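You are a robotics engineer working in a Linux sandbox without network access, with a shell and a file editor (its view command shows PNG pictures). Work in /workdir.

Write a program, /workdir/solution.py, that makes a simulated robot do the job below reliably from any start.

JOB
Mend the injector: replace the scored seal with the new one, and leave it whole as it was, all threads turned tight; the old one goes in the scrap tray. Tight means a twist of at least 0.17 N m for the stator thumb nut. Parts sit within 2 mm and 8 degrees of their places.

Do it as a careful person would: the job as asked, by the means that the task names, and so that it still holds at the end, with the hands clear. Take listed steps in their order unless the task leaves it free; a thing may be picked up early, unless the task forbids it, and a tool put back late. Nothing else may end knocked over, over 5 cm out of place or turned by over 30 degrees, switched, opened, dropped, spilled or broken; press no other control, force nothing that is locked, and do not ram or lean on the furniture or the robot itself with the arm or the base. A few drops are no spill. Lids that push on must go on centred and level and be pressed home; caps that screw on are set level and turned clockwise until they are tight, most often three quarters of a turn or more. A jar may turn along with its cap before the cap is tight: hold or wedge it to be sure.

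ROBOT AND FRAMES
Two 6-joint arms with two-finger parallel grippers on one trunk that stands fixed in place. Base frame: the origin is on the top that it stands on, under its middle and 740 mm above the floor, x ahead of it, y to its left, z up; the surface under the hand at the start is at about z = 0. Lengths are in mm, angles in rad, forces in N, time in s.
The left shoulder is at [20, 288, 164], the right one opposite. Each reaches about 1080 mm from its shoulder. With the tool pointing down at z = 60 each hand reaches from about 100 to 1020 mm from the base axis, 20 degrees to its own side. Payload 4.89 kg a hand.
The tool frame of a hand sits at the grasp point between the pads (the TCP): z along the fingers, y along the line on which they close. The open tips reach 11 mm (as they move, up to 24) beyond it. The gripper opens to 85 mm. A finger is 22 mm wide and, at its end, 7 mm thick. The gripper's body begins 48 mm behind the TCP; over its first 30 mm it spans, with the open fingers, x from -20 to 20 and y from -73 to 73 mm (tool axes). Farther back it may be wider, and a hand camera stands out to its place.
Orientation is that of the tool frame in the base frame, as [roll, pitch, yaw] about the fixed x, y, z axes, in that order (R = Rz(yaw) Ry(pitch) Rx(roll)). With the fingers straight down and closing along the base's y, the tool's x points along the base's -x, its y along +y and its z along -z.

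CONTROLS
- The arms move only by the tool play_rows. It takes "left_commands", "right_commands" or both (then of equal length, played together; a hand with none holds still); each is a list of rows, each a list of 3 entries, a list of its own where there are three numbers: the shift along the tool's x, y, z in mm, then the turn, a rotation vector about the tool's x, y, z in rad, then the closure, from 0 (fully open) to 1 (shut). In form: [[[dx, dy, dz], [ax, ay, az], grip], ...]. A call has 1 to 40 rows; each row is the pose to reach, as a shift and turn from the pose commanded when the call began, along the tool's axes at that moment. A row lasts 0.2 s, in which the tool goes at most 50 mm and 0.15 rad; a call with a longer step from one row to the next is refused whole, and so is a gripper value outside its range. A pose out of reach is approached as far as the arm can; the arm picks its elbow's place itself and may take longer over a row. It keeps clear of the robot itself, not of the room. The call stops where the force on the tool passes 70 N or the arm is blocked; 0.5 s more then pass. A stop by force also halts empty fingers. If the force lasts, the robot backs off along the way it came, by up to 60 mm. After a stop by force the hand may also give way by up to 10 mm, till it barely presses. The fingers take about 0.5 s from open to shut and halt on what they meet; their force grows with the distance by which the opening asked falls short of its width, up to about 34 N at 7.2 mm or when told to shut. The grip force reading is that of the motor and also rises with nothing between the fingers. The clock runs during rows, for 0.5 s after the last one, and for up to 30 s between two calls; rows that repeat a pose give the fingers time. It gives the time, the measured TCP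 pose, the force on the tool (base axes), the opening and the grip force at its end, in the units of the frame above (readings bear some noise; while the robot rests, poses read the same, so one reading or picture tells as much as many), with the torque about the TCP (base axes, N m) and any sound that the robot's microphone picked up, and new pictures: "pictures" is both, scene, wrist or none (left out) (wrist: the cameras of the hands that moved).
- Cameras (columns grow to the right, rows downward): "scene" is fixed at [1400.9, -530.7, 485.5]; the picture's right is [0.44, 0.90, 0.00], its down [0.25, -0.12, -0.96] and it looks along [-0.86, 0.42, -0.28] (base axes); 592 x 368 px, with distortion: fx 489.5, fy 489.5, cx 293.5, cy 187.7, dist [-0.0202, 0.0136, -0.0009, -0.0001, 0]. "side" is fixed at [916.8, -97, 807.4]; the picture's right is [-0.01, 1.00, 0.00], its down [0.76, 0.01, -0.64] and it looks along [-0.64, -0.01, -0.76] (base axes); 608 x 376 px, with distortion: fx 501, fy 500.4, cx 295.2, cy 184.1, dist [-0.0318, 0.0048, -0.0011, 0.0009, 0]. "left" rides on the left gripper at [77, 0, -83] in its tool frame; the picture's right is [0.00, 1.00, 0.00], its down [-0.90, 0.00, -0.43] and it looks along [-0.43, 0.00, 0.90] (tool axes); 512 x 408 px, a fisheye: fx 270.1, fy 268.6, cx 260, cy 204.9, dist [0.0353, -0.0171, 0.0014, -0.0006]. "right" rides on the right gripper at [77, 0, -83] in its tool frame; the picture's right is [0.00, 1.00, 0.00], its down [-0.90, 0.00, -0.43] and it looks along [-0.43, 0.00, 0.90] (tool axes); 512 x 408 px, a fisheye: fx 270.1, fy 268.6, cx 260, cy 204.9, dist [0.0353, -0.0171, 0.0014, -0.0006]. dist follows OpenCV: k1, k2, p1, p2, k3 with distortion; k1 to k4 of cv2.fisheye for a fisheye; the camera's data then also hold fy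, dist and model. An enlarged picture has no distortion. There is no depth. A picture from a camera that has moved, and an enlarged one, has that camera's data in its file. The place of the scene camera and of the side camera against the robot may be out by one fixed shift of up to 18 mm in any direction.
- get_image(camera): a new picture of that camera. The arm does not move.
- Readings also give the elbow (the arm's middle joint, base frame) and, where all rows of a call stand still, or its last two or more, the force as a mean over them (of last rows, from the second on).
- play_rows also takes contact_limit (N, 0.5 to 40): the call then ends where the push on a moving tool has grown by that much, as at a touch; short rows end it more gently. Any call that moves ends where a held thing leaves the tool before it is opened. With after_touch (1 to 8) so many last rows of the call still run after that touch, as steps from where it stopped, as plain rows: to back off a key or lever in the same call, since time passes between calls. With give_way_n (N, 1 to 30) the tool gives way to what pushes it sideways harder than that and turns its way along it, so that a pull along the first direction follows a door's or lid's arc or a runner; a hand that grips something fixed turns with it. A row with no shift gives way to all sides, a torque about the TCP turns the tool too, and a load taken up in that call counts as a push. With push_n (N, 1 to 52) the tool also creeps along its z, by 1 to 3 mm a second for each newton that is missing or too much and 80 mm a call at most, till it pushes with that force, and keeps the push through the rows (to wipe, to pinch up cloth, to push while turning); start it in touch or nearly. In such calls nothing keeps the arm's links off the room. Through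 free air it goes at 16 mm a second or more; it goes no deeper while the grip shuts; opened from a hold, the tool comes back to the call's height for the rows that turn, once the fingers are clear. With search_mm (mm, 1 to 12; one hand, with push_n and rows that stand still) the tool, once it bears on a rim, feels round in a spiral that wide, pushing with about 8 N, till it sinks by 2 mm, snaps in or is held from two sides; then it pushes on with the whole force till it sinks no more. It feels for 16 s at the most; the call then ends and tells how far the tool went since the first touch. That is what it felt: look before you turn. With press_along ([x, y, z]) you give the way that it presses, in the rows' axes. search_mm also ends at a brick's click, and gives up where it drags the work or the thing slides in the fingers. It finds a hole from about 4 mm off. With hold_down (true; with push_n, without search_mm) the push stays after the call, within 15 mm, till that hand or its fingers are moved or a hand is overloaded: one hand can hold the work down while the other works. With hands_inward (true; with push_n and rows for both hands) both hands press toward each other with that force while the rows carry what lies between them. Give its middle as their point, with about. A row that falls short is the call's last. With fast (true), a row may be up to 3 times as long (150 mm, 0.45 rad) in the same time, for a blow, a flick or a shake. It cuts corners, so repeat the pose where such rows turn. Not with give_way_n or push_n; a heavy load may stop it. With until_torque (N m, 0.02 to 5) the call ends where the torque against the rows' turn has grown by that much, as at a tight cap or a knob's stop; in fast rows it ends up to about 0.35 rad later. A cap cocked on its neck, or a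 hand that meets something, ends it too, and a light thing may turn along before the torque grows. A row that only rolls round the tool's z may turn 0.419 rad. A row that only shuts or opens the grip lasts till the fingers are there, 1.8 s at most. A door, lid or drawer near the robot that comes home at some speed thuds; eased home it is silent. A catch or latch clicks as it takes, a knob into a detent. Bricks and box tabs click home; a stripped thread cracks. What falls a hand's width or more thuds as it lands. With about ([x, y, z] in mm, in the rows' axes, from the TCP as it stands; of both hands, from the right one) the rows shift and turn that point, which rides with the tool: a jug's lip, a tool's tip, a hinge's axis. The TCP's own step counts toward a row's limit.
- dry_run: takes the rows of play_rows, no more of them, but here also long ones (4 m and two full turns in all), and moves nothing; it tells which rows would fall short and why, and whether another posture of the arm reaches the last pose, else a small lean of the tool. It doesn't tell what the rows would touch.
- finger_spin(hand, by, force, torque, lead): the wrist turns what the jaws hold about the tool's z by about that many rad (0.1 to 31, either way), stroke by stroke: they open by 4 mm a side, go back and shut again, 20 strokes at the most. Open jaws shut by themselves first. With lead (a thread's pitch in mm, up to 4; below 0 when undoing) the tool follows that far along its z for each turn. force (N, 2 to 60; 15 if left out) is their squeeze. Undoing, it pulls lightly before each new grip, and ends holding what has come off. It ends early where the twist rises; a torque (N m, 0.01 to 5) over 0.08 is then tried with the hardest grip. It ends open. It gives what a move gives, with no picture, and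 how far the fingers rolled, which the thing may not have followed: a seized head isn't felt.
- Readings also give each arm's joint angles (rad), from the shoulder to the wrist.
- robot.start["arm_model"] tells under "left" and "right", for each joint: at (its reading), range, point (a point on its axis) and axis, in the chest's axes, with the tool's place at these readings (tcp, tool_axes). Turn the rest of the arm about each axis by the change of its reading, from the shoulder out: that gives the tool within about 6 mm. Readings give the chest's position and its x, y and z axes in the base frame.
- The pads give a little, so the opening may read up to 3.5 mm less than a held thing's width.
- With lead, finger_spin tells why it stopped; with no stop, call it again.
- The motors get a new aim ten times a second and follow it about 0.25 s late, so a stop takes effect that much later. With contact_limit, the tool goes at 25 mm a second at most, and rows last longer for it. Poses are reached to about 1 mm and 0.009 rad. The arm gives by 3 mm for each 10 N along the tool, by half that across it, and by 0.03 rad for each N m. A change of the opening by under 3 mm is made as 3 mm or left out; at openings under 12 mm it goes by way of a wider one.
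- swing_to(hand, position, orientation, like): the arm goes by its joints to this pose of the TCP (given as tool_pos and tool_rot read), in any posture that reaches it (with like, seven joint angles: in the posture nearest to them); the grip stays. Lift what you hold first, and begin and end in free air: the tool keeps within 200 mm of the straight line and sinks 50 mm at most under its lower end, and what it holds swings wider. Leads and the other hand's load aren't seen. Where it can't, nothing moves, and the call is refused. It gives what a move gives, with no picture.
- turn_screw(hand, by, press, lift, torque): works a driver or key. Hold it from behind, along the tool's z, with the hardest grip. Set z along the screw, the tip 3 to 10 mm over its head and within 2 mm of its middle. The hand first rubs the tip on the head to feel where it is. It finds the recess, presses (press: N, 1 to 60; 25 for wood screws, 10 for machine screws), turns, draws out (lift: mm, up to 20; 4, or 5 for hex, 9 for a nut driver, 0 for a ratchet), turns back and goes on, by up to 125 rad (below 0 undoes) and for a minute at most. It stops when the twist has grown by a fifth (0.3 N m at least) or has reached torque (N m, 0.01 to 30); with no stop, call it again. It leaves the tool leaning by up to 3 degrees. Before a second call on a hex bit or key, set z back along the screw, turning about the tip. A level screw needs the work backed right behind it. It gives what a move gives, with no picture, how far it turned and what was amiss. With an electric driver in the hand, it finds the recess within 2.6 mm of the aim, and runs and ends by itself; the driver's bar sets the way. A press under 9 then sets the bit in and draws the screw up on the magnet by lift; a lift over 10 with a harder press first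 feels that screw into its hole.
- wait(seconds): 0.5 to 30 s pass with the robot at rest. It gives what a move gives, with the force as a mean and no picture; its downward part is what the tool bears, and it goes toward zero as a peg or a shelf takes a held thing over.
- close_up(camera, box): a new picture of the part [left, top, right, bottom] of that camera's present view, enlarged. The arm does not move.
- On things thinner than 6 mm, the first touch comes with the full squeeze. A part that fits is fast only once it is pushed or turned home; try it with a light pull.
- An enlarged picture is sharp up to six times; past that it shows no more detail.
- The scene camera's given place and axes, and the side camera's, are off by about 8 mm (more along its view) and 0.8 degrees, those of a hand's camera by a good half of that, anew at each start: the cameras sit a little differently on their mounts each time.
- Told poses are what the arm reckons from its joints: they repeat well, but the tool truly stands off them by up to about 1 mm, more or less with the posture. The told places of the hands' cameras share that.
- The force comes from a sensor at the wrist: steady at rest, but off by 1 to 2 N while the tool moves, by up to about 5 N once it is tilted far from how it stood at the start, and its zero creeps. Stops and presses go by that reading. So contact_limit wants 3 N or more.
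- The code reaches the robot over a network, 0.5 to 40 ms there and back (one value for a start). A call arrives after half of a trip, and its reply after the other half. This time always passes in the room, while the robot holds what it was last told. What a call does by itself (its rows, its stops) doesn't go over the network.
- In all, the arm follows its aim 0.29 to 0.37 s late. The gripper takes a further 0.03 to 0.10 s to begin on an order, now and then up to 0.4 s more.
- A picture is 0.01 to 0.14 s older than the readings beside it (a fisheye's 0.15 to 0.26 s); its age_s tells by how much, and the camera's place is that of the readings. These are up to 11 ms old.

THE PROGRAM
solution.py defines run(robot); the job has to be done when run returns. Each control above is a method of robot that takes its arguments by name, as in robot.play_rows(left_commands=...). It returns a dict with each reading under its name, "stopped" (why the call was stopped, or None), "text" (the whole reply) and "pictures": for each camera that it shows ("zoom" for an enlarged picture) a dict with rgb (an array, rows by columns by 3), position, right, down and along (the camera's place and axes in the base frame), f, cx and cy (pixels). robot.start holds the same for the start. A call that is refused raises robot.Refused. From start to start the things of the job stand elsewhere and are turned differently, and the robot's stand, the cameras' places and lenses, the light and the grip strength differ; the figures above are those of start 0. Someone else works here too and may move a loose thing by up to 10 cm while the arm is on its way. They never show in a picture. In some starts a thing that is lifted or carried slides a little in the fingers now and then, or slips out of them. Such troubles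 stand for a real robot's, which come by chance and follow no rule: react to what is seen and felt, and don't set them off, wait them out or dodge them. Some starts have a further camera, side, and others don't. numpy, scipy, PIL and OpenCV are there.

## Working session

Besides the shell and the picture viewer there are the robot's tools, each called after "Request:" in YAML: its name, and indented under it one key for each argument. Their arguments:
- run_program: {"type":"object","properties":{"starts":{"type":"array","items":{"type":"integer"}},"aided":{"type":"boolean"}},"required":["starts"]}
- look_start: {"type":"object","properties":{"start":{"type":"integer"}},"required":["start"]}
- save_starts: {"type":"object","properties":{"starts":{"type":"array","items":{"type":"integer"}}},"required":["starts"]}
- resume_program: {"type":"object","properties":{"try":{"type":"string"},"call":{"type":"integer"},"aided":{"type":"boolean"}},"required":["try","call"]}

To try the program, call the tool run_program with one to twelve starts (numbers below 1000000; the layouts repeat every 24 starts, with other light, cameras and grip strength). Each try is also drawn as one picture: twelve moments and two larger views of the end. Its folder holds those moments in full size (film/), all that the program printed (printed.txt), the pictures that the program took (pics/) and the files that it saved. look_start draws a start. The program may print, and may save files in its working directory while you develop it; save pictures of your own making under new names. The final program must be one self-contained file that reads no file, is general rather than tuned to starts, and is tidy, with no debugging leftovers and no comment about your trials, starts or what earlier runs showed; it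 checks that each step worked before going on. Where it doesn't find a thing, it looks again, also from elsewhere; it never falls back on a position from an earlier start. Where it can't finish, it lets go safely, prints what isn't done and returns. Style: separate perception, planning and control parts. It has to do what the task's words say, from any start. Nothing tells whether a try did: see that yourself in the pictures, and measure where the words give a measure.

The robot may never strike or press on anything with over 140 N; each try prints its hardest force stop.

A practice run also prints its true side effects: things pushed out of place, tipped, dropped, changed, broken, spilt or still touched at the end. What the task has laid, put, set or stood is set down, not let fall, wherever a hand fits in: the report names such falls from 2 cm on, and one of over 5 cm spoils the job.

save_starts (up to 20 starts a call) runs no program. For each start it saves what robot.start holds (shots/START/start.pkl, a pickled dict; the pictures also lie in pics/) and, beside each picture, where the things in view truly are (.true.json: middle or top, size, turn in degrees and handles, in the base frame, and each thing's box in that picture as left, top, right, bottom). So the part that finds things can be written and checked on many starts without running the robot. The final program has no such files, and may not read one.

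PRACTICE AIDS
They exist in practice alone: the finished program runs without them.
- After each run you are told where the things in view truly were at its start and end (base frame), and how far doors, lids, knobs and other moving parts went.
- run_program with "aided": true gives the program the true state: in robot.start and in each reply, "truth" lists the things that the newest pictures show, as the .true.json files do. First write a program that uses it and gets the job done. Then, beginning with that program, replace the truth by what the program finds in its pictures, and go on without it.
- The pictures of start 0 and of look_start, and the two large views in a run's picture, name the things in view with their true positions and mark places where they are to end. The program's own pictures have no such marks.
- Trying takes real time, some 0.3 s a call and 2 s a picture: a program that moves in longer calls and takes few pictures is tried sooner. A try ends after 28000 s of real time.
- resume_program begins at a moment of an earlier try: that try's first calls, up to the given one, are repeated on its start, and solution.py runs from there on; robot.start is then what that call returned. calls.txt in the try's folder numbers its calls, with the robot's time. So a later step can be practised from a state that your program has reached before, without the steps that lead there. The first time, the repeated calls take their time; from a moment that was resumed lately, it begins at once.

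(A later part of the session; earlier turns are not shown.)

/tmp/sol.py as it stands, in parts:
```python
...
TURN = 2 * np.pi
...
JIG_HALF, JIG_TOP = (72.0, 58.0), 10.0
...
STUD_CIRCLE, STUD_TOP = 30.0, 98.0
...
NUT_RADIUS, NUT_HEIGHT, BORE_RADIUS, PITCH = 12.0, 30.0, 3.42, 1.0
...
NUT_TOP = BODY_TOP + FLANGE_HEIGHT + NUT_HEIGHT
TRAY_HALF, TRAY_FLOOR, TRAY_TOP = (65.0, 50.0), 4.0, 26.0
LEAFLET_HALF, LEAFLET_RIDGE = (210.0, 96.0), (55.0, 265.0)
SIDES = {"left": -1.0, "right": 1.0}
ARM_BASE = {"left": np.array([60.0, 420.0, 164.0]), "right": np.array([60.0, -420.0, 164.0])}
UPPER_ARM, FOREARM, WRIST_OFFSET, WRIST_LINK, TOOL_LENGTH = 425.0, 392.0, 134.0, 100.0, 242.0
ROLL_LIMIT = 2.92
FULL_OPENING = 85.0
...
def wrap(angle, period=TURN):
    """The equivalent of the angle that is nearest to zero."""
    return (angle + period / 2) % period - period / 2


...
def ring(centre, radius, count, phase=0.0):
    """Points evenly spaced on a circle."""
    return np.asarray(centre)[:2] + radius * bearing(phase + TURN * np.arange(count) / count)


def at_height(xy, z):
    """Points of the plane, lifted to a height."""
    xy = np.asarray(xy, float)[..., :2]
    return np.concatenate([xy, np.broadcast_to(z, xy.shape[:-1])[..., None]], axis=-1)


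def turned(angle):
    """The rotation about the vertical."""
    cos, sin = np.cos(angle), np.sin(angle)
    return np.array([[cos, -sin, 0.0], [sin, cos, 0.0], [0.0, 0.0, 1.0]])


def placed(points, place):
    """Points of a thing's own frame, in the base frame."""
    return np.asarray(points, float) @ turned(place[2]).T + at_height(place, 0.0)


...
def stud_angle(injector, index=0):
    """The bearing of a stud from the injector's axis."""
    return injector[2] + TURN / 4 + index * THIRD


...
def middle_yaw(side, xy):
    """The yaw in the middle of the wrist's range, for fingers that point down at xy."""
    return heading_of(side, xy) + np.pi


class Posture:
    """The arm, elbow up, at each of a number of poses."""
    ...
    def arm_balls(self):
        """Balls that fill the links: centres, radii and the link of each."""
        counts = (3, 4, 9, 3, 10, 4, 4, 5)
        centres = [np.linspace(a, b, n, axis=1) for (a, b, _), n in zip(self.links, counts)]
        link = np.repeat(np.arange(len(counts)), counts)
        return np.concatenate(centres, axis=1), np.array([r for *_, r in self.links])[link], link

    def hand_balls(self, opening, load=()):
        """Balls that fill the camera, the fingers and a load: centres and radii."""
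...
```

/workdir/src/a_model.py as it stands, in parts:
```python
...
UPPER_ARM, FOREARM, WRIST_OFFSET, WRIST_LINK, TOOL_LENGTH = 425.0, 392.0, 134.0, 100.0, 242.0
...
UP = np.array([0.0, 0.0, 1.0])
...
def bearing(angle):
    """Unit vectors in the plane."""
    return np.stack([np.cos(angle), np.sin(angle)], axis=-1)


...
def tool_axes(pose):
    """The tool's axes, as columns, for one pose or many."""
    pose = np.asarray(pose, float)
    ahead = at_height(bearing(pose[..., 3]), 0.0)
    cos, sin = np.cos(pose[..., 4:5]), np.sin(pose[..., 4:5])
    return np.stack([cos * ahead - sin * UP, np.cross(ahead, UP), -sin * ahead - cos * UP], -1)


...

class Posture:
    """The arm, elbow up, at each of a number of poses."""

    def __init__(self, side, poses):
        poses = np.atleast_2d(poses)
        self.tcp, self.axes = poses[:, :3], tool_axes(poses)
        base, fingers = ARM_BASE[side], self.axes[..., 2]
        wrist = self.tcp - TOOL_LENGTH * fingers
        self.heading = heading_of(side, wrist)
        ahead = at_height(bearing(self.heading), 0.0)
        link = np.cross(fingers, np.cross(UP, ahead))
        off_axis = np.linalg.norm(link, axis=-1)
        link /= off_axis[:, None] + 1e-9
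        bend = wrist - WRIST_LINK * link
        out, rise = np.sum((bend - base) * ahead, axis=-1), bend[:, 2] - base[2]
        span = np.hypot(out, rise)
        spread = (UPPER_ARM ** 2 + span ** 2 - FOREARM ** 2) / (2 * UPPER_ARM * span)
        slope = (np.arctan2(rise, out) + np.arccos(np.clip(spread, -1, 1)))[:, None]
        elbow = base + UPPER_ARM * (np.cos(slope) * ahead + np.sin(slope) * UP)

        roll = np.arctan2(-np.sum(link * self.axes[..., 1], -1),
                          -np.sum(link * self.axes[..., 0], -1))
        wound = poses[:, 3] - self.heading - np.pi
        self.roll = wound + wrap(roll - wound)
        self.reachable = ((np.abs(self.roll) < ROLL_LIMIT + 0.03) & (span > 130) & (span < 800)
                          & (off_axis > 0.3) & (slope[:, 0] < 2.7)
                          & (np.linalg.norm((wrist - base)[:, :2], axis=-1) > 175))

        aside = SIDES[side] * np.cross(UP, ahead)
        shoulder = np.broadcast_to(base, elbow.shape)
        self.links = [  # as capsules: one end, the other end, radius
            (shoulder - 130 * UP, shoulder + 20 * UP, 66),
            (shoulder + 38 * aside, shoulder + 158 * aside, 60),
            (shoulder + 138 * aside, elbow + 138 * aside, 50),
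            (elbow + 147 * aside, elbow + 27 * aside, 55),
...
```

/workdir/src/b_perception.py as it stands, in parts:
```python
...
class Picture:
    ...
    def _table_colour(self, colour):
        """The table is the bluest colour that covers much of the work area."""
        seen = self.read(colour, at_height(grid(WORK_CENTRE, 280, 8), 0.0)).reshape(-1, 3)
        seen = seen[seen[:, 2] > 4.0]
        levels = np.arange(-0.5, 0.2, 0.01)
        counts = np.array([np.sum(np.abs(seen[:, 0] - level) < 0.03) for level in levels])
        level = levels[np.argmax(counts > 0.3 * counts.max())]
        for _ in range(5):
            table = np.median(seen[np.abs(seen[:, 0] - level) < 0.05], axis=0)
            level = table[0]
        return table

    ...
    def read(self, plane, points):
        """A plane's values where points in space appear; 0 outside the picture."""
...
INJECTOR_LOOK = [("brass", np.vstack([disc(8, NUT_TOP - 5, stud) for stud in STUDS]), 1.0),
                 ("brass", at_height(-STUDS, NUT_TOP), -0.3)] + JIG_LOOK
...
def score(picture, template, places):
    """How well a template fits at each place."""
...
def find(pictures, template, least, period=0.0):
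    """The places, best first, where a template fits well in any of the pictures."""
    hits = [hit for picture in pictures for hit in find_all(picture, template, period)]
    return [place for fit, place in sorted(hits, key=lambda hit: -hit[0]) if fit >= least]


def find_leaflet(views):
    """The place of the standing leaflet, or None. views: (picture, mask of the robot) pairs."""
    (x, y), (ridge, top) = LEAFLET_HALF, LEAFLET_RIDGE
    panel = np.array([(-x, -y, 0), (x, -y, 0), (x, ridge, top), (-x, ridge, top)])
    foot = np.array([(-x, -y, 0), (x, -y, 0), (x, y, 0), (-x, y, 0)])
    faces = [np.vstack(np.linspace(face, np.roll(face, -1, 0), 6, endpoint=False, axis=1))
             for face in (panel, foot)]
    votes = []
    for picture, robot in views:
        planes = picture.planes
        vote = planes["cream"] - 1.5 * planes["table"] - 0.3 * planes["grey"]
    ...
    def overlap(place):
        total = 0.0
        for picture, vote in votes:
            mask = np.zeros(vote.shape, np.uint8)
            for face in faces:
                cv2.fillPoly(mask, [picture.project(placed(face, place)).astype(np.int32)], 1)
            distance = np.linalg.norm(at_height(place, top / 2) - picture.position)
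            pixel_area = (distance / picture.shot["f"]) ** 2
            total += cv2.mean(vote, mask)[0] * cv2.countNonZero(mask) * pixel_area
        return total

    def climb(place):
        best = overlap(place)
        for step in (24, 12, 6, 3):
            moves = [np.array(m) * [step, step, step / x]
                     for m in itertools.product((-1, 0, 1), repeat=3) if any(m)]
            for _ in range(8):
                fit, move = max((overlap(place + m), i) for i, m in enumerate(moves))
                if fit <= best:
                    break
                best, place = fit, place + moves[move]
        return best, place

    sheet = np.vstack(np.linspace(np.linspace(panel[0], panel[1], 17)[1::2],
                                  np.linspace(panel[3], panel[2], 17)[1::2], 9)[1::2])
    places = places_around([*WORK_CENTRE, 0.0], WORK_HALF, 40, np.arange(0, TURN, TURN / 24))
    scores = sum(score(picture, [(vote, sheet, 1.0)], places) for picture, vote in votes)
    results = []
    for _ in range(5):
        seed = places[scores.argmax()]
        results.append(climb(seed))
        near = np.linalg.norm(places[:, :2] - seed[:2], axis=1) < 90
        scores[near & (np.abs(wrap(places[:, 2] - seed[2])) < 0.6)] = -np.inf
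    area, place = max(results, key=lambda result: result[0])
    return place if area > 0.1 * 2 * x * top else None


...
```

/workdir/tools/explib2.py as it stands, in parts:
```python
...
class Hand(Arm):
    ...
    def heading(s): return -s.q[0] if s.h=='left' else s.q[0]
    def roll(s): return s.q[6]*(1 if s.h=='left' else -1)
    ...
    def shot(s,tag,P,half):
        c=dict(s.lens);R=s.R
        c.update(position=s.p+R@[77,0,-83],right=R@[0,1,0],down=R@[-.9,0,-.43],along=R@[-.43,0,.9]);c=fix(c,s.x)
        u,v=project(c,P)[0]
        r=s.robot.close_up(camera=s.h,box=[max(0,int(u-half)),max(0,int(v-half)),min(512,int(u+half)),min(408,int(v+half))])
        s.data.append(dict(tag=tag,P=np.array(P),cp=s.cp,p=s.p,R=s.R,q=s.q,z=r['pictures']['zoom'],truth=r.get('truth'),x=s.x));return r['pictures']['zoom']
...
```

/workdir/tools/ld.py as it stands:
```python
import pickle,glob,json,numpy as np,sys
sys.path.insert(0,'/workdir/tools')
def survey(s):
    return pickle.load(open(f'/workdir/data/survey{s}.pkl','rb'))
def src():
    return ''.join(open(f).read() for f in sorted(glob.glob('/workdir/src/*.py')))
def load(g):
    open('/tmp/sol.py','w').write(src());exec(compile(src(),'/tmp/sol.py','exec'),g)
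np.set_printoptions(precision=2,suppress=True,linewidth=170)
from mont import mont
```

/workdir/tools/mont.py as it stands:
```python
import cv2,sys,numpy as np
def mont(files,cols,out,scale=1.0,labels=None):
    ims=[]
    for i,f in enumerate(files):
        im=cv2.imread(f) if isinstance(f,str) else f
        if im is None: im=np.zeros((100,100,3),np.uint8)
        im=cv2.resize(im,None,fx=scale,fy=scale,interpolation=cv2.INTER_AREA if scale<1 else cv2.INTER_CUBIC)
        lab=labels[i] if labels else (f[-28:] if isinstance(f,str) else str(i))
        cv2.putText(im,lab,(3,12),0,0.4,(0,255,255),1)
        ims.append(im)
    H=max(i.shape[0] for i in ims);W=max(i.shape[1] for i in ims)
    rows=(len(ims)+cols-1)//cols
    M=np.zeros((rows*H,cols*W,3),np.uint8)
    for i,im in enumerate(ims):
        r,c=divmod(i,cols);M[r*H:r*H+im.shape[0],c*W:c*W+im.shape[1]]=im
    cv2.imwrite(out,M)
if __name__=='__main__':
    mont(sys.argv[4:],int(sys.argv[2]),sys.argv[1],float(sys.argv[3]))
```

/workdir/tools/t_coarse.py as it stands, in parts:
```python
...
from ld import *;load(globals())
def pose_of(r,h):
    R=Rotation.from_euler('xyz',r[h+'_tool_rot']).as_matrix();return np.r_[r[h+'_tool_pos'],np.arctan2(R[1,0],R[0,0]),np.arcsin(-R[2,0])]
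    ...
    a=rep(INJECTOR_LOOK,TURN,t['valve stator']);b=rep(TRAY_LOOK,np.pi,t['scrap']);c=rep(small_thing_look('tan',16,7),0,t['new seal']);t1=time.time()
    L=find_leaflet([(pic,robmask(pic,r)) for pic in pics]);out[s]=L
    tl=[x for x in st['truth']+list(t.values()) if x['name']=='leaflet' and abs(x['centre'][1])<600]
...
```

View /workdir/view/a.png

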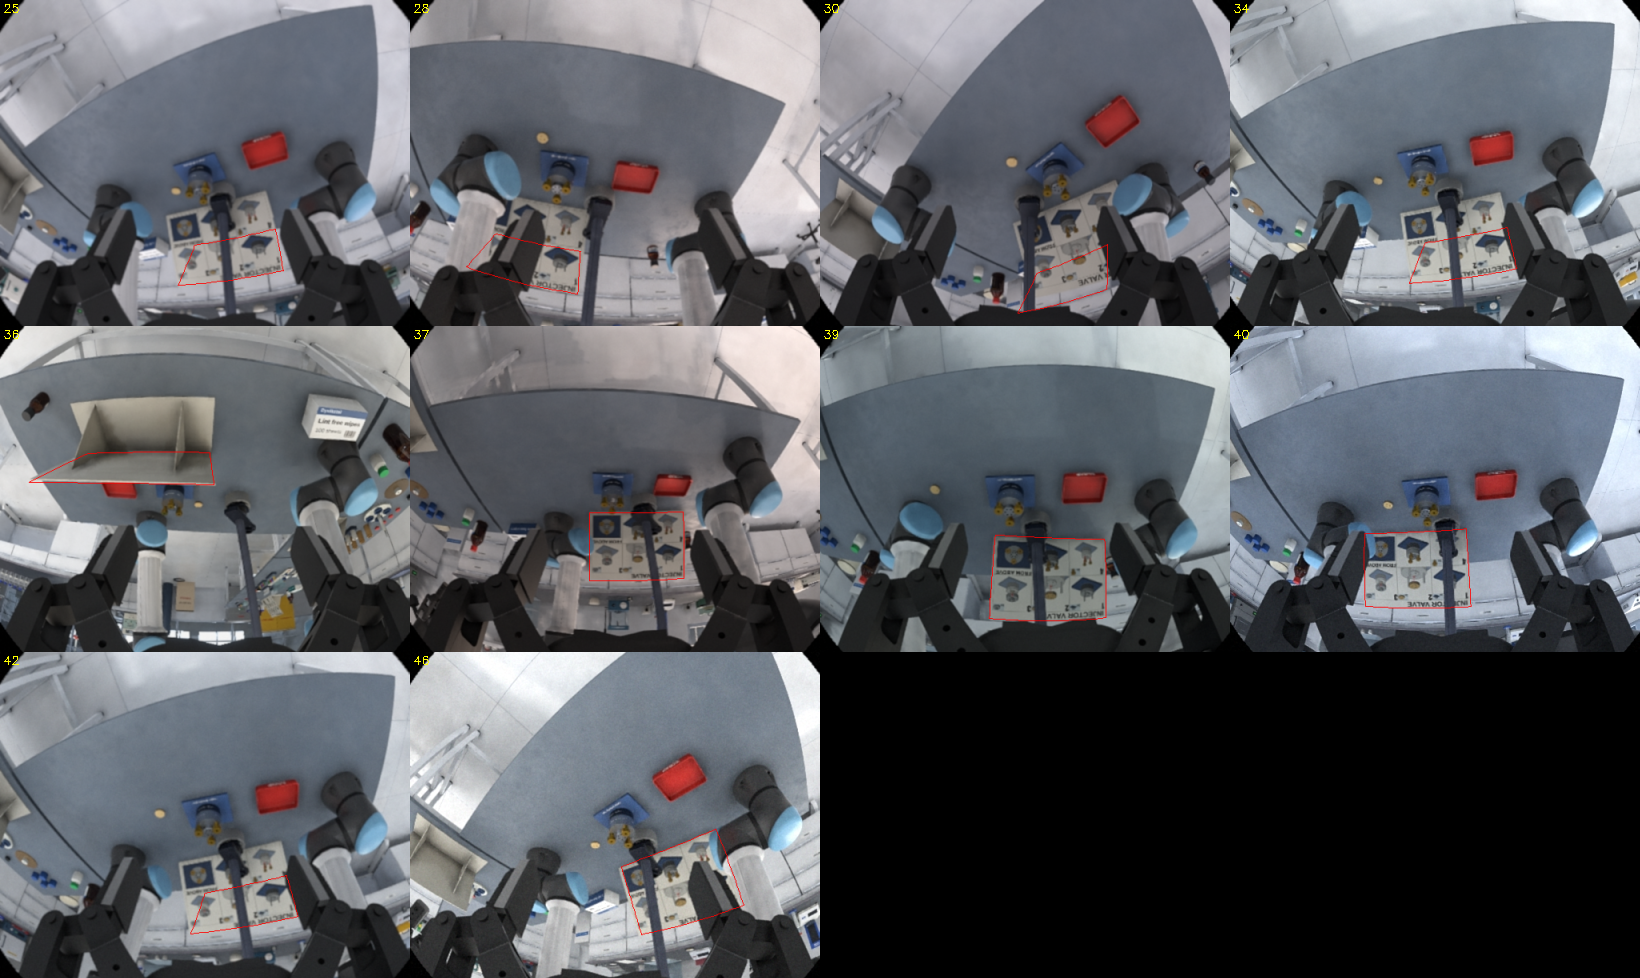

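```bash
cd /workdir && python3 - <<'E'
f='src/b_perception.py';s=open(f).read()
s=s.replace('''            distance = np.linalg.norm(at_height(place, top / 2) - picture.position)
            pixel_area = (distance / picture.shot["f"]) ** 2
            total += cv2.mean(vote, mask)[0] * cv2.countNonZero(mask) * pixel_area
''','''            total += cv2.mean(vote, mask)[0] * cv2.countNonZero(mask)
''')
s=s.replace('''def find_leaflet(views):
    """The place of the standing leaflet, or None. views: (picture, mask of the robot) pairs."""
''','''def find_leaflet(views, injector):
    """The place of the leaflet that stands facing the injector, or None.

    views are pairs of a picture and the mask of the robot in it.
    """
''')
s=s.replace('''    scores = sum(score(picture, [(vote''','''    away = places[:, :2] - injector[:2]
    places = places[np.abs(wrap(np.arctan2(-away[:, 0], away[:, 1]) - places[:, 2])) < 1.2]
    scores = sum(score(picture, [(vote''')
s=s.replace('''    area, place = max(results, key=lambda result: result[0])
    return place if area > 0.1 * 2 * x * top else None''','''    pixels, place = max(results, key=lambda result: result[0])
    return place if pixels > 1500 else None''')
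s=s.replace("for _ in range(5):\n        seed","for _ in range(8):\n        seed")
open(f,'w').write(s)
f='tools/t_coarse.py';s=open(f).read()
s=s.replace("for pic in pics]);out","for pic in pics],find(pics,INJECTOR_LOOK,1,TURN)[0]);out")
open(f,'w').write(s)
E
python3 tools/t_coarse.py | sed 's/inj.*leaf//'
```

```text
24  [ 239. -280.  130.] ([242.0, -275.0], 131.0) 0.2 0.8
25  [-172.   30.   99.]  0.2 1.0
26  [ 398. -216.  -83.] ([397.0, -215.0], -83.0) 0.2 0.8
27  [502.  42. -44.] ([506.0, 39.0], -43.0) 0.2 0.7
28  [-203.  226.   93.]  0.2 0.9
29  [ 148. -247.  127.] ([151.0, -244.0], 127.0) 0.1 1.0
30  [-128. -163.  122.]  0.2 0.8
31  [274. 348.  43.] ([279.0, 345.0], 42.0) 0.2 0.9
32  [ 581. -174.  -89.] ([576.0, -173.0], -89.0) 0.1 0.9
33  [ 425.  115. -116.] ([419.0, 103.0], -116.0) 0.2 0.7
34  [-186.   17.   97.]  0.2 0.9
35  [ 447.  123. -114.] ([443.0, 125.0], -114.0) 0.1 0.7
36  [ 468.   73. -124.]  0.1 0.7
37  [-147.  110.   60.]  0.1 0.9
38  [ 547. -273.  -98.] ([548.0, -273.0], -98.0) 0.2 0.9
39  [-189.  -40.   79.]  0.2 0.8
40  [-172.  141.   86.]  0.2 1.0
41  [548. -20. -68.] ([551.0, -17.0], -68.0) 0.1 0.9
42  [-177.   40.   85.]  0.2 0.9
43  [ 448.   87. -138.] ([445.0, 89.0], -137.0) 0.1 1.0
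44  [623.  16. -88.] ([617.0, 8.0], -88.0) 0.1 0.8
45  [ 548. -221.  -98.] ([547.0, -219.0], -99.0) 0.2 0.9
46  [-212.  -55.   95.]  0.2 0.9
47  [406. -62. -63.] ([409.0, -58.0], -63.0) 0.2 0.8
```

```bash
cd /workdir && cat > src/d_planning.py <<'E'
# ======================================================================================
# Planning
# ======================================================================================

AMPLE = 25.0        # more clearance than this is no better
CRUISE = 180.0      # height of the TCP at which any load passes over the injector
LOOKOUT = 440.0     # height of the TCP for wide views and for waiting

Solid = namedtuple("Solid", "name centre axes half rounding")


def block(name, place, centre, half, rounding, tip=0.0):
    """A box with rounded edges, given in a thing's frame and tipped about its x axis."""
    axes = turned(place[2]) @ Rotation.from_rotvec([tip, 0, 0]).as_matrix()
    return Solid(name, placed(centre, place), axes, half, rounding)


def capsule(name, start, end, radius):
    along = np.subtract(end, start, dtype=float)
    axes = np.linalg.svd(along[:, None])[0]
    return Solid(name, np.add(start, end) / 2, axes, (np.linalg.norm(along) / 2, 0, 0), radius)


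def post(name, place, radius, top):
    """An upright cylinder on the table, as three crossed boxes."""
    half = (0.8 * radius, 0.4 * radius, top - 0.2 * radius)
    return [block(name, (*place[:2], angle), (0, 0, 0), half, 0.2 * radius)
            for angle in np.arange(3) * TURN / 6]


MAST = post("mast", (0, 0), 54, 48) + [
    capsule("mast", (0, 0, 40), (0, 0, 70), 40), capsule("mast", (0, 0, 115), (-162, 0, 850), 20),
    block("bracket", (0, 0, 0), (-17, 0, 107), (78, 10, 0), 15)]


def leaflet_solids(place, margin=14.0):
    (x, y), (ridge, top) = LEAFLET_HALF, LEAFLET_RIDGE
    sheet = (x, np.hypot(ridge + y, top) / 2, 0)
    slope = np.arctan2(top, ridge + y)
    return [block("leaflet", place, (0, (ridge - y) / 2, top / 2), sheet, margin, slope),
            block("leaflet", place, (0, 0, 0), (x, y, 0), margin),
            block("leaflet", place, (0, y / 2, 0), (0.7 * x, y / 2, 0.6 * top), margin)]


def bench_solids(injector, tray, leaflet):
    solids = list(MAST)
    if injector is not None:
        solids += post("injector", injector, STUD_CIRCLE + NUT_RADIUS + 3, NUT_TOP + 3)
        solids.append(block("injector", injector, (0, 0, 0), (*JIG_HALF, JIG_TOP), 1))
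    if tray is not None:
        solids.append(block("tray", tray, (0, 0, 0), (*TRAY_HALF, TRAY_TOP), 2))
    if leaflet is not None:
        solids += leaflet_solids(leaflet)
    return solids


def arm_solids(side, pose, margin=12.0):
    posture = Posture(side, pose)
    tcp, fingers = posture.tcp[0], posture.axes[0, :, 2]
    links = [(a[0], b[0], r) for a, b, r in posture.links]
    links.append((tcp - 30 * fingers, tcp - 85 * fingers, 88))
    return [capsule("arm", a, b, r + margin) for a, b, r in links]


class Space:
    """The room that one arm has among solids, with its fingers at an opening and a load."""

    def __init__(self, side, solids, opening=FULL_OPENING, load=()):
        self.side, self.solids, self.opening, self.load = side, solids, opening, load

    def without(self, *names):
        solids = [solid for solid in self.solids if solid.name not in names]
        return Space(self.side, solids, self.opening, self.load)

    def clearance(self, poses):
        """The least gap to anything at each pose; below zero where the arm can't stand."""
        poses = np.asarray(poses, float)
        posture = Posture(self.side, poses.reshape(-1, 5))
        arm, arm_radii, link = posture.arm_balls()
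        hand, hand_radii = posture.hand_balls(self.opening, self.load)
        centres = np.concatenate([arm, hand], axis=1).astype(np.float32)
        radii = np.concatenate([arm_radii, hand_radii])
        link = np.concatenate([link, [8], np.full(len(hand_radii) - 1, 9)])

        lifted = (link > 1) & (link < 9)
        gaps = [(centres[:, lifted, 2] - radii[lifted]).min(axis=1) - 5]
        moving, moving_radii = centres[:, link > 0], radii[link > 0]
        for solid in self.solids:
            beyond = np.maximum(np.abs((moving - solid.centre) @ solid.axes) - solid.half, 0)
            distance = np.sqrt(np.einsum("ijk,ijk->ij", beyond, beyond))
            gaps.append((distance - moving_radii).min(axis=1) - solid.rounding)
        for outer, inner, margin in ((link > 4, link < 3, 12), (link > 7, link == 4, 12)):
            apart = np.linalg.norm(centres[:, outer, None] - centres[:, None, inner], axis=-1)
            gaps.append((apart - radii[outer, None] - radii[inner]).min(axis=(1, 2)) - margin)
        return np.where(posture.reachable, np.min(gaps, axis=0), -100.0).reshape(poses.shape[:-1])

    def shaft(self, poses, top=CRUISE):
        """The least clearance on the way straight down to each pose."""
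        poses = np.asarray(poses, float)
        return self.clearance(np.linspace(poses, raised(poses, top), 5)).min(axis=0)


def raised(poses, height):
    """The poses, no lower than a height."""
    poses = np.array(poses, float)
    poses[..., 2] = np.maximum(poses[..., 2], height)
    return poses


def rolled(side, point, count=21):
    """Poses at a point, fingers down, over the wrist's whole range."""
    yaws = middle_yaw(side, point) + np.linspace(-ROLL_LIMIT, ROLL_LIMIT, count)
    return np.array([[*point, yaw, 0.0] for yaw in yaws])


def waiting_pose(side, heading, roll):
    """The hand held high and near its base, with the arm's plane on a heading."""
    xy = ARM_BASE[side][:2] + turned(heading)[:2, :2] @ [330.0, SIDES[side] * WRIST_OFFSET]
    return np.array([*xy, LOOKOUT, heading + np.pi + roll, 0.0])


E
cat > /tmp/a.py <<'E'
import sys,time;sys.path.insert(0,'tools')
from ld import *;load(globals())
exec(open('tools/t_coarse.py').read().split('ims=[]')[0])
LF=pickle.load(open('data/leaflets.pkl','rb'))
pl=lambda t:np.array([*t.get('centre',t.get('top'))[:2],np.radians(t['yaw'])])
for s in range(24,48):
    p,t,r,st=survey(s);I,T,S=pl(t['valve stator']),pl(t['scrap']),pl(t['new seal']);so=bench_solids(I,T,LF[s]);t0=time.time();o=''
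    for w,i in(('left','right'),('right','left')):
        h0=Posture(i,pose_of(r,i)).heading[0];best=None
        for h in np.arange(-SIDES[i]*h0,1.9,.3)*-SIDES[i]:
            P=waiting_pose(i,h,0);c=Space(i,so).clearance(P)
            if c<0 and best: break
            sp=Space(w,so+arm_solids(i,P),42);si=sp.without('injector','bracket')
            def six(pl,z):
                y=pl[2]+np.pi/2+np.arange(6)*np.pi/3;m=middle_yaw(w,pl);return np.array([[*pl[:2],z,m+wrap(a-m),0] for a in y])
            g=[min(si.clearance(rolled(w,[*q,126.5],13)).min() for q in ring(I,30,3,stud_angle(I))),si.shaft(six(I,91)).max(),
               sp.shaft(six(S+[0,0,0],24.4)).max(),max(sp.without('tray').shaft(rolled(w,q,9)).max() for q in placed([[-25,0,30],[0,0,30],[25,0,30]],T))]
            sc=min(min(g),25)
            if not best or sc>best[0]+2:best=(sc,h0,h,c,np.round(g))
        o+='| %s %4.0f h %.1f>%.1f (%3.0f) %-24s'%(w[0],*best)
    print(s,o,'%.1f'%(time.time()-t0))
E
python3 /tmp/a.py
```

```text
24 | l   -4 h -0.1>-0.1 (-52) [51. 74. 61. -4.]       | r  -23 h -0.4>-0.4 (109) [ 28.  36.   8. -23.]    0.1
25 | l   12 h 0.4>0.4 ( 84) [12. 68. 33. 26.]       | r   11 h 0.3>1.2 (109) [13. 68. 11. 60.]        0.2
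26 | l   16 h -0.6>-1.8 (109) [90. 99. 16. 73.]       | r -100 h -0.6>-0.6 (109) [  90.  109. -100.  -17.] 0.2
27 | l   25 h -0.3>-0.3 (109) [ 61. 106.  67.  54.]   | r    8 h -0.3>-0.3 ( 92) [ 69. 109.  67.   8.]    0.2
28 | l   10 h 0.7>0.4 (109) [36. 42. 10. 32.]       | r   24 h 0.5>1.7 (109) [25. 42. 24. 59.]        0.2
29 | l  -51 h 0.3>0.3 (-46) [  1.  -9.  64. -51.]   | r  -66 h -0.4>-0.4 (109) [ -9.  -0. -49. -66.]    0.1
30 | l   25 h -0.5>-0.5 ( 28) [41. 66. 31. 52.]       | r  -61 h -0.6>-0.6 (109) [-59. -61. -57. -15.]    0.2
31 | l  -16 h 0.0>0.0 (109) [ 14.  17. -16.  37.]   | r  -14 h -0.2>-0.2 (-10) [ -3. -14.  67.  47.]    0.1
32 | l  -34 h -0.4>-1.9 (109) [104. 109. -34.  73.]   | r -100 h -0.5>-0.5 (109) [ 101.  105. -100.  -56.] 0.2
33 | l   -2 h 0.7>0.7 (109) [82. 83. -2. 40.]       | r   16 h 0.5>0.8 ( 87) [16. 60. 28. 32.]        0.2
34 | l -100 h 0.4>0.4 ( 91) [  38.   83. -100.   29.]| r   24 h 0.5>1.7 (109) [39. 85. 24. 63.]        0.2
35 | l   19 h 0.5>0.5 (109) [52. 78. 31. 19.]       | r  -18 h 1.3>1.3 ( 77) [-18.  -6.  31. -18.]    0.1
36 | l   25 h 0.0>0.0 (109) [71. 90. 34. 37.]       | r   -7 h 0.6>1.2 ( 82) [-7.  5. 14.  7.]        0.1
37 | l  -42 h 0.0>0.0 ( 83) [-42. -31. -17. -25.]   | r   16 h 0.1>0.4 ( 63) [63. 95. 16. 53.]        0.2
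38 | l  -20 h -0.6>-0.6 ( 89) [ 13.  75. -20.  73.]   | r -100 h -0.6>-0.6 (109) [ 104.  109. -100.  -55.] 0.2
39 | l -100 h 0.5>0.5 (109) [  39.   82. -100.    8.]| r  -69 h 0.7>1.6 (109) [ 41.  79. -69.  68.]    0.2
40 | l  -12 h 0.4>0.4 (109) [ -7.  -2.   3. -12.]   | r   25 h 0.3>1.5 (109) [30. 79. 35. 54.]        0.2
41 | l   18 h -0.5>-0.8 ( 92) [20. 77. 58. 18.]       | r   18 h -0.7>-0.4 (109) [104. 109.  58.  18.]    0.2
42 | l   25 h 0.3>0.3 ( 87) [37. 40. 48. 39.]       | r   25 h 0.0>0.0 (109) [43. 94. 51. 29.]        0.2
43 | l    2 h 0.7>0.7 (109) [43. 72.  2.  4.]       | r  -36 h 0.8>1.1 ( 67) [-36. -21.  27. -20.]    0.2
44 | l   25 h -0.3>-0.3 (109) [ 56. 109.  34.  73.]   | r   25 h -0.4>-0.1 (109) [104. 109.  25.  65.]    0.2
45 | l    8 h -0.5>-0.5 (102) [26. 88.  8. 73.]       | r    8 h -0.5>-0.2 (109) [104. 109.   8.  69.]    0.2
46 | l   18 h 0.2>0.2 (109) [26. 78. 18. 27.]       | r   23 h -0.2>1.3 (109) [24. 56. 23. 51.]        0.2
47 | l   20 h -0.5>-1.1 (109) [44. 58. 21. 20.]       | r   20 h -0.7>-0.4 (109) [69. 97. 45. 20.]        0.2
```

```bash
cd /workdir && python3 - <<'E'
f='src/a_model.py';s=open(f).read()
s=s.replace('''class Posture:''','''def pose_of(side, stance):
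    """The pose for a stance: heading, slopes of upper arm and forearm, yaw from heading, lean."""
    heading, upper, fore, twist, lean = stance
    ahead, aside, _ = turned(heading).T
    pose = np.array([0.0, 0.0, 0.0, heading + np.pi + twist, lean])
    fingers = tool_axes(pose)[:, 2]
    link = np.cross(fingers, aside)
    out, rise = UPPER_ARM * bearing(upper) + FOREARM * bearing(fore)
    pose[:3] = (ARM_BASE[side] + out * ahead + rise * UP + SIDES[side] * WRIST_OFFSET * aside
                + WRIST_LINK * link / np.linalg.norm(link) + TOOL_LENGTH * fingers)
    return pose


class Posture:''')
s=s.replace("self.heading","heading")
s=s.replace('''        self.roll = wound + wrap(roll - wound)
''','''        self.roll = wound + wrap(roll - wound)
        fore = np.arctan2((bend - elbow)[:, 2], np.sum((bend - elbow) * ahead, axis=-1))
        self.stance = np.stack([heading, slope[:, 0], fore, wound, poses[:, 4]], axis=-1)
''')
open(f,'w').write(s)
f='src/d_planning.py';s=open(f).read()
s=s[:s.index('def waiting_pose')]+'''def swing(side, *stances):
    """The poses on the way through some stances."""
    poses = []
    for start, end in zip(stances, stances[1:]):
        count = int(np.abs(np.subtract(end, start)).max() / 0.08) + 2
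        poses += [pose_of(side, stance) for stance in np.linspace(start, end, count)[1:]]
    return np.array(poses)


def parking_paths(space, pose):
    """Ways for an idle arm to stand tall at various headings, the least movement first."""
    now = Posture(space.side, pose).stance[0]
    least = min(space.clearance(pose), 8.0) - 0.5
    for shift, upper in itertools.product(sorted(0.25 * np.arange(-8, 9), key=abs), (1.8, now[1])):
        tall = np.array([now[0], upper, min(1.05, upper - 0.55), np.clip(now[3], -2.5, 2.5), 0.0])
        if -1.3 < -SIDES[space.side] * (now[0] + shift) < 1.9:
            path = swing(space.side, now, tall, tall + [shift, 0, 0, 0, 0])
            if space.clearance(path).min() >= least:
                yield path


'''
s=s.replace('''            block("leaflet", place, (0, y / 2, 0), (0.7 * x, y / 2, 0.6 * top), margin)]''','''            block("leaflet", place, (0, 0.55 * y, 0.38 * top), (0.65 * x, 0.42 * top, 0), margin, 1.95)]''')
open(f,'w').write(s)
E
cat > tools/t_feas.py <<'E'
import sys,time;sys.path.insert(0,'tools')
from ld import *;load(globals())
def told(r,h):
    R=Rotation.from_euler('xyz',r[h+'_tool_rot']).as_matrix();p=np.r_[r[h+'_tool_pos'],np.arctan2(R[1,0],R[0,0]),np.arcsin(-R[2,0])]
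    ro=Posture(h,p).roll[0];p[3]+=wrap(ro)-ro;return p
LF=pickle.load(open('data/leaflets.pkl','rb'))
pl=lambda t:np.array([*t.get('centre',t.get('top'))[:2],np.radians(t['yaw'])])
if __name__=='__main__':
  for s in range(24,48):
   for r in(survey(s)[3],pickle.load(open(f'shots/{s-24}/start.pkl','rb'))):
    p,t,_,st=survey(s);I,T,S=pl(t['valve stator']),pl(t['scrap']),pl(t['new seal']);so=bench_solids(I,T,LF[s]);t0=time.time();o=''
    for w,i in(('left','right'),('right','left')):
        h0=Posture(i,told(r,i)).stance[0,0];best=(-200,0,0,0,0,0)
        for path in parking_paths(Space(i,so),told(r,i)):
            P=path[-1];c=Space(i,so).clearance(P)
            sp=Space(w,so+arm_solids(i,P),42);si=sp.without('injector','bracket')
            def six(pl,z):
                y=pl[2]+np.pi/2+np.arange(6)*np.pi/3;m=middle_yaw(w,pl);return np.array([[*pl[:2],z,m+wrap(a-m),0] for a in y])
            g=[min(si.clearance(rolled(w,[*q,126.5],13)).min() for q in ring(I,30,3,stud_angle(I))),si.shaft(six(I,91)).max(),
               sp.shaft(six(S+[0,0,0],24.4)).max(),max(sp.without('tray').shaft(rolled(w,q,9)).max() for q in placed([[-25,0,30],[0,0,30],[25,0,30]],T))]
            sc=min(min(g),25)
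            if sc>best[0]+2:best=(sc,h0,*Posture(i,P).stance[0,:2],c,np.round(g))
            if sc>=25:break
        o+='| %s %4.0f h %4.1f>%4.1f %.1f (%3.0f) %-26s'%(w[0],*best)
    print(s,o,'%.1f'%(time.time()-t0))
E
sed -i 's/def pose_of(r,h)/def told(r,h)/; s/pose_of(r,h)/told(r,h)/' tools/t_coarse.py; python3 tools/t_feas.py
```

```text
24 | l   25 h -0.1>-0.1 1.8 ( 10) [51. 76. 61. 73.]         | r   17 h -0.4>-0.4 1.8 (104) [51. 69. 61. 17.]          0.4
24 | l   25 h -0.1>-0.1 1.8 (  4) [51. 76. 61. 73.]         | r   17 h -0.3>-0.3 1.8 (107) [51. 69. 61. 17.]          0.4
25 | l   12 h  0.4> 0.4 1.8 ( 85) [12. 68. 33. 73.]         | r   11 h  0.3> 0.8 1.8 ( 81) [13. 68. 11. 60.]          0.7
25 | l   12 h  0.4> 0.4 1.8 ( 81) [12. 68. 33. 73.]         | r   11 h  0.2> 0.4 1.6 ( 86) [13. 68. 11. 60.]          0.7
26 | l   25 h -0.6>-1.9 1.8 ( 74) [ 90. 106.  31.  73.]     | r -100 h -0.6>-0.6 1.8 (100) [  90.  109. -100.   73.]  0.6
26 | l   25 h -0.6> 0.4 1.8 ( 74) [ 55. 104.  31.  73.]     | r -100 h -0.6>-0.6 1.8 (100) [  90.  109. -100.   73.]  0.6
27 | l   25 h -0.3>-0.3 1.8 ( 81) [ 61. 106.  67.  54.]     | r    8 h -0.3>-0.3 1.8 ( 92) [ 69. 109.  67.   8.]      0.4
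27 | l   25 h -0.1>-0.1 1.8 ( 86) [ 67. 107.  67.  54.]     | r    8 h -0.3>-0.3 1.8 ( 90) [ 69. 109.  67.   8.]      0.4
28 | l   10 h  0.7> 0.7 1.8 ( 98) [36. 42. 10. 32.]         | r   25 h  0.5> 1.5 1.8 ( 75) [25. 42. 25. 59.]          0.7
28 | l   10 h  0.7> 0.7 1.8 ( 98) [36. 42. 10. 32.]         | r   23 h  0.7> 1.2 1.7 ( 73) [25. 42. 23. 59.]          0.7
29 | l   25 h  0.3> 0.3 1.8 ( 16) [104. 109.  64.  73.]     | r  -26 h -0.4>-0.4 1.8 (106) [ 39.  42.  10. -26.]      0.4
29 | l   25 h  0.3> 0.3 1.8 (  7) [104. 109.  64.  73.]     | r  -26 h -0.4>-0.4 1.8 (106) [ 39.  42.  10. -26.]      0.4
30 | l   25 h -0.5>-0.5 1.8 ( 28) [41. 66. 31. 52.]         | r  -61 h -0.6>-0.6 1.8 (100) [-59. -61. -57. -15.]      0.3
30 | l   25 h -0.6>-0.6 1.8 ( 29) [42. 66. 31. 49.]         | r  -61 h -0.6>-0.6 1.8 (100) [-59. -61. -57. -15.]      0.3
31 | l  -16 h  0.0> 0.0 1.8 ( 92) [ 47.  51. -16.  47.]     | r   25 h -0.2>-0.2 1.8 ( 25) [ 89. 108.  67.  47.]      0.4
31 | l  -16 h  0.0> 0.0 1.8 ( 92) [ 47.  51. -16.  47.]     | r   25 h -0.2>-0.2 1.8 ( 20) [ 89. 108.  67.  47.]      0.4
32 | l   25 h -0.4> 0.1 1.8 ( 78) [102. 109.  29.  73.]     | r -100 h -0.5>-0.5 1.8 (102) [ 104.  109. -100.   73.]  0.5
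32 | l   25 h -0.4> 0.1 1.8 ( 77) [ 98. 109.  25.  73.]     | r -100 h -0.6>-0.6 1.8 ( 99) [ 104.  109. -100.   73.]  0.5
33 | l   -2 h  0.7> 0.7 1.8 ( 98) [ 82. 109.  -2.  40.]     | r   25 h  0.5> 0.0 1.8 ( 75) [30. 81. 28. 41.]          0.4
33 | l   -2 h  0.7> 0.7 1.8 ( 97) [ 82. 109.  -2.  40.]     | r   25 h  0.6>-0.1 1.8 ( 74) [47. 81. 28. 41.]          0.4
34 | l -100 h  0.4> 0.4 1.8 ( 91) [  38.   83. -100.   73.] | r   25 h  0.5> 1.3 1.6 ( 75) [39. 85. 38. 63.]          0.6
34 | l -100 h  0.5> 0.5 1.8 ( 83) [  38.   83. -100.   73.] | r   25 h  0.3>-0.7 1.8 ( 81) [39. 85. 37. 63.]          0.6
35 | l   19 h  0.5> 0.5 1.8 (102) [52. 78. 31. 19.]         | r   25 h  1.3>-0.5 1.8 ( 85) [ 49. 100.  31.  73.]      0.6
35 | l   19 h  0.7> 0.7 1.8 ( 98) [52. 78. 31. 19.]         | r   25 h  0.7>-0.5 1.8 ( 73) [ 56. 107.  31.  73.]      0.6
36 | l   25 h  0.0> 0.0 1.8 ( 92) [71. 90. 34. 37.]         | r   14 h  0.6>-0.4 1.8 ( 74) [ 48. 100.  14.  73.]      0.4
36 | l   25 h  0.0> 0.0 1.8 ( 92) [71. 90. 34. 37.]         | r   12 h  0.8> 1.8 1.8 ( 74) [ 92. 109.  14.  12.]      0.4
37 | l  -42 h  0.0> 0.0 1.8 ( 83) [-42. -31. -17. -25.]     | r   16 h  0.1> 0.4 1.8 ( 57) [60. 94. 16. 53.]          0.6
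37 | l  -42 h  0.0> 0.0 1.8 ( 83) [-42. -31. -17. -25.]     | r   16 h  0.1> 0.3 1.8 ( 53) [58. 93. 16. 53.]          0.6
38 | l   25 h -0.6>-0.1 1.8 ( 74) [ 55. 109.  52.  73.]     | r -100 h -0.6>-0.6 1.8 (100) [ 104.  109. -100.   73.]  0.4
38 | l   25 h -0.7>-0.2 1.8 ( 74) [ 44. 105.  43.  73.]     | r -100 h -0.7>-0.7 1.8 ( 97) [ 104.  109. -100.   73.]  0.4
39 | l -100 h  0.5> 0.5 1.8 (101) [  39.   82. -100.   73.] | r   25 h  0.7>-0.3 1.8 ( 73) [41. 79. 26. 68.]          0.6
39 | l -100 h  0.7> 0.7 1.8 ( 96) [  39.   82. -100.   73.] | r   25 h  0.4>-0.4 1.8 ( 78) [41. 79. 32. 68.]          0.5
40 | l  -12 h  0.4> 0.4 1.8 (104) [ -7.  -2.   3. -12.]     | r   25 h  0.3> 0.8 1.4 ( 91) [30. 79. 26. 54.]          0.5
40 | l  -12 h  0.4> 0.4 1.8 (103) [ -7.  -2.   3. -12.]     | r   25 h  0.1>-0.6 1.8 ( 38) [30. 79. 37. 54.]          0.5
41 | l   17 h -0.5>-0.8 1.8 ( 75) [17. 74. 58. 18.]         | r   18 h -0.7>-0.7 1.8 ( 98) [104. 109.  58.  18.]      0.7
41 | l   18 h -0.6>-0.8 1.8 ( 74) [20. 78. 58. 18.]         | r   18 h -0.7>-0.7 1.8 ( 98) [104. 109.  58.  18.]      0.7
42 | l   25 h  0.3> 0.3 1.8 ( 87) [37. 40. 48. 40.]         | r   25 h  0.0> 0.0 1.8 ( 91) [43. 94. 51. 29.]          0.0
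42 | l   25 h  0.2> 0.2 1.8 ( 82) [37. 40. 48. 26.]         | r   25 h -0.0>-0.0 1.8 ( 93) [43. 94. 57. 29.]          0.0
43 | l    2 h  0.7> 0.7 1.8 ( 98) [43. 72.  2.  4.]         | r   25 h  0.8>-1.0 1.8 ( 73) [ 72. 100.  27.  66.]      0.7
43 | l    2 h  0.7> 0.7 1.8 ( 98) [43. 72.  2.  4.]         | r   25 h  0.5>-1.0 1.8 ( 75) [ 72. 100.  27.  66.]      0.7
44 | l   25 h -0.3>-0.3 1.8 ( 81) [ 56. 109.  34.  73.]     | r   25 h -0.4>-0.4 1.8 (104) [104. 109.  25.  73.]      0.4
44 | l   25 h -0.4>-0.4 1.8 ( 78) [ 47. 105.  34.  73.]     | r   25 h -0.4>-0.4 1.8 (105) [104. 109.  25.  73.]      0.4
45 | l   25 h -0.5>-0.3 1.8 ( 75) [ 42. 102.  45.  73.]     | r    8 h -0.5>-0.5 1.8 (103) [104. 109.   8.  73.]      0.4
45 | l   25 h -0.5>-0.2 1.8 ( 76) [ 46. 105.  53.  73.]     | r    8 h -0.5>-0.5 1.8 (101) [104. 109.   8.  73.]      0.4
46 | l   18 h  0.2> 0.2 1.8 (103) [26. 78. 18. 73.]         | r   23 h -0.2>-0.7 1.8 (100) [24. 56. 23. 51.]          0.8
46 | l   18 h  0.3> 0.3 1.8 (105) [26. 78. 18. 73.]         | r   23 h -0.1>-0.6 1.8 ( 96) [24. 56. 23. 51.]          0.8
47 | l   19 h -0.6>-0.8 1.8 ( 75) [19. 70. 21. 20.]         | r   20 h -0.7>-0.7 1.8 ( 98) [69. 97. 45. 20.]          0.7
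47 | l   20 h -0.6>-0.9 1.8 ( 74) [24. 70. 21. 20.]         | r   20 h -0.5>-0.5 1.8 (102) [69. 97. 45. 20.]          0.7
```

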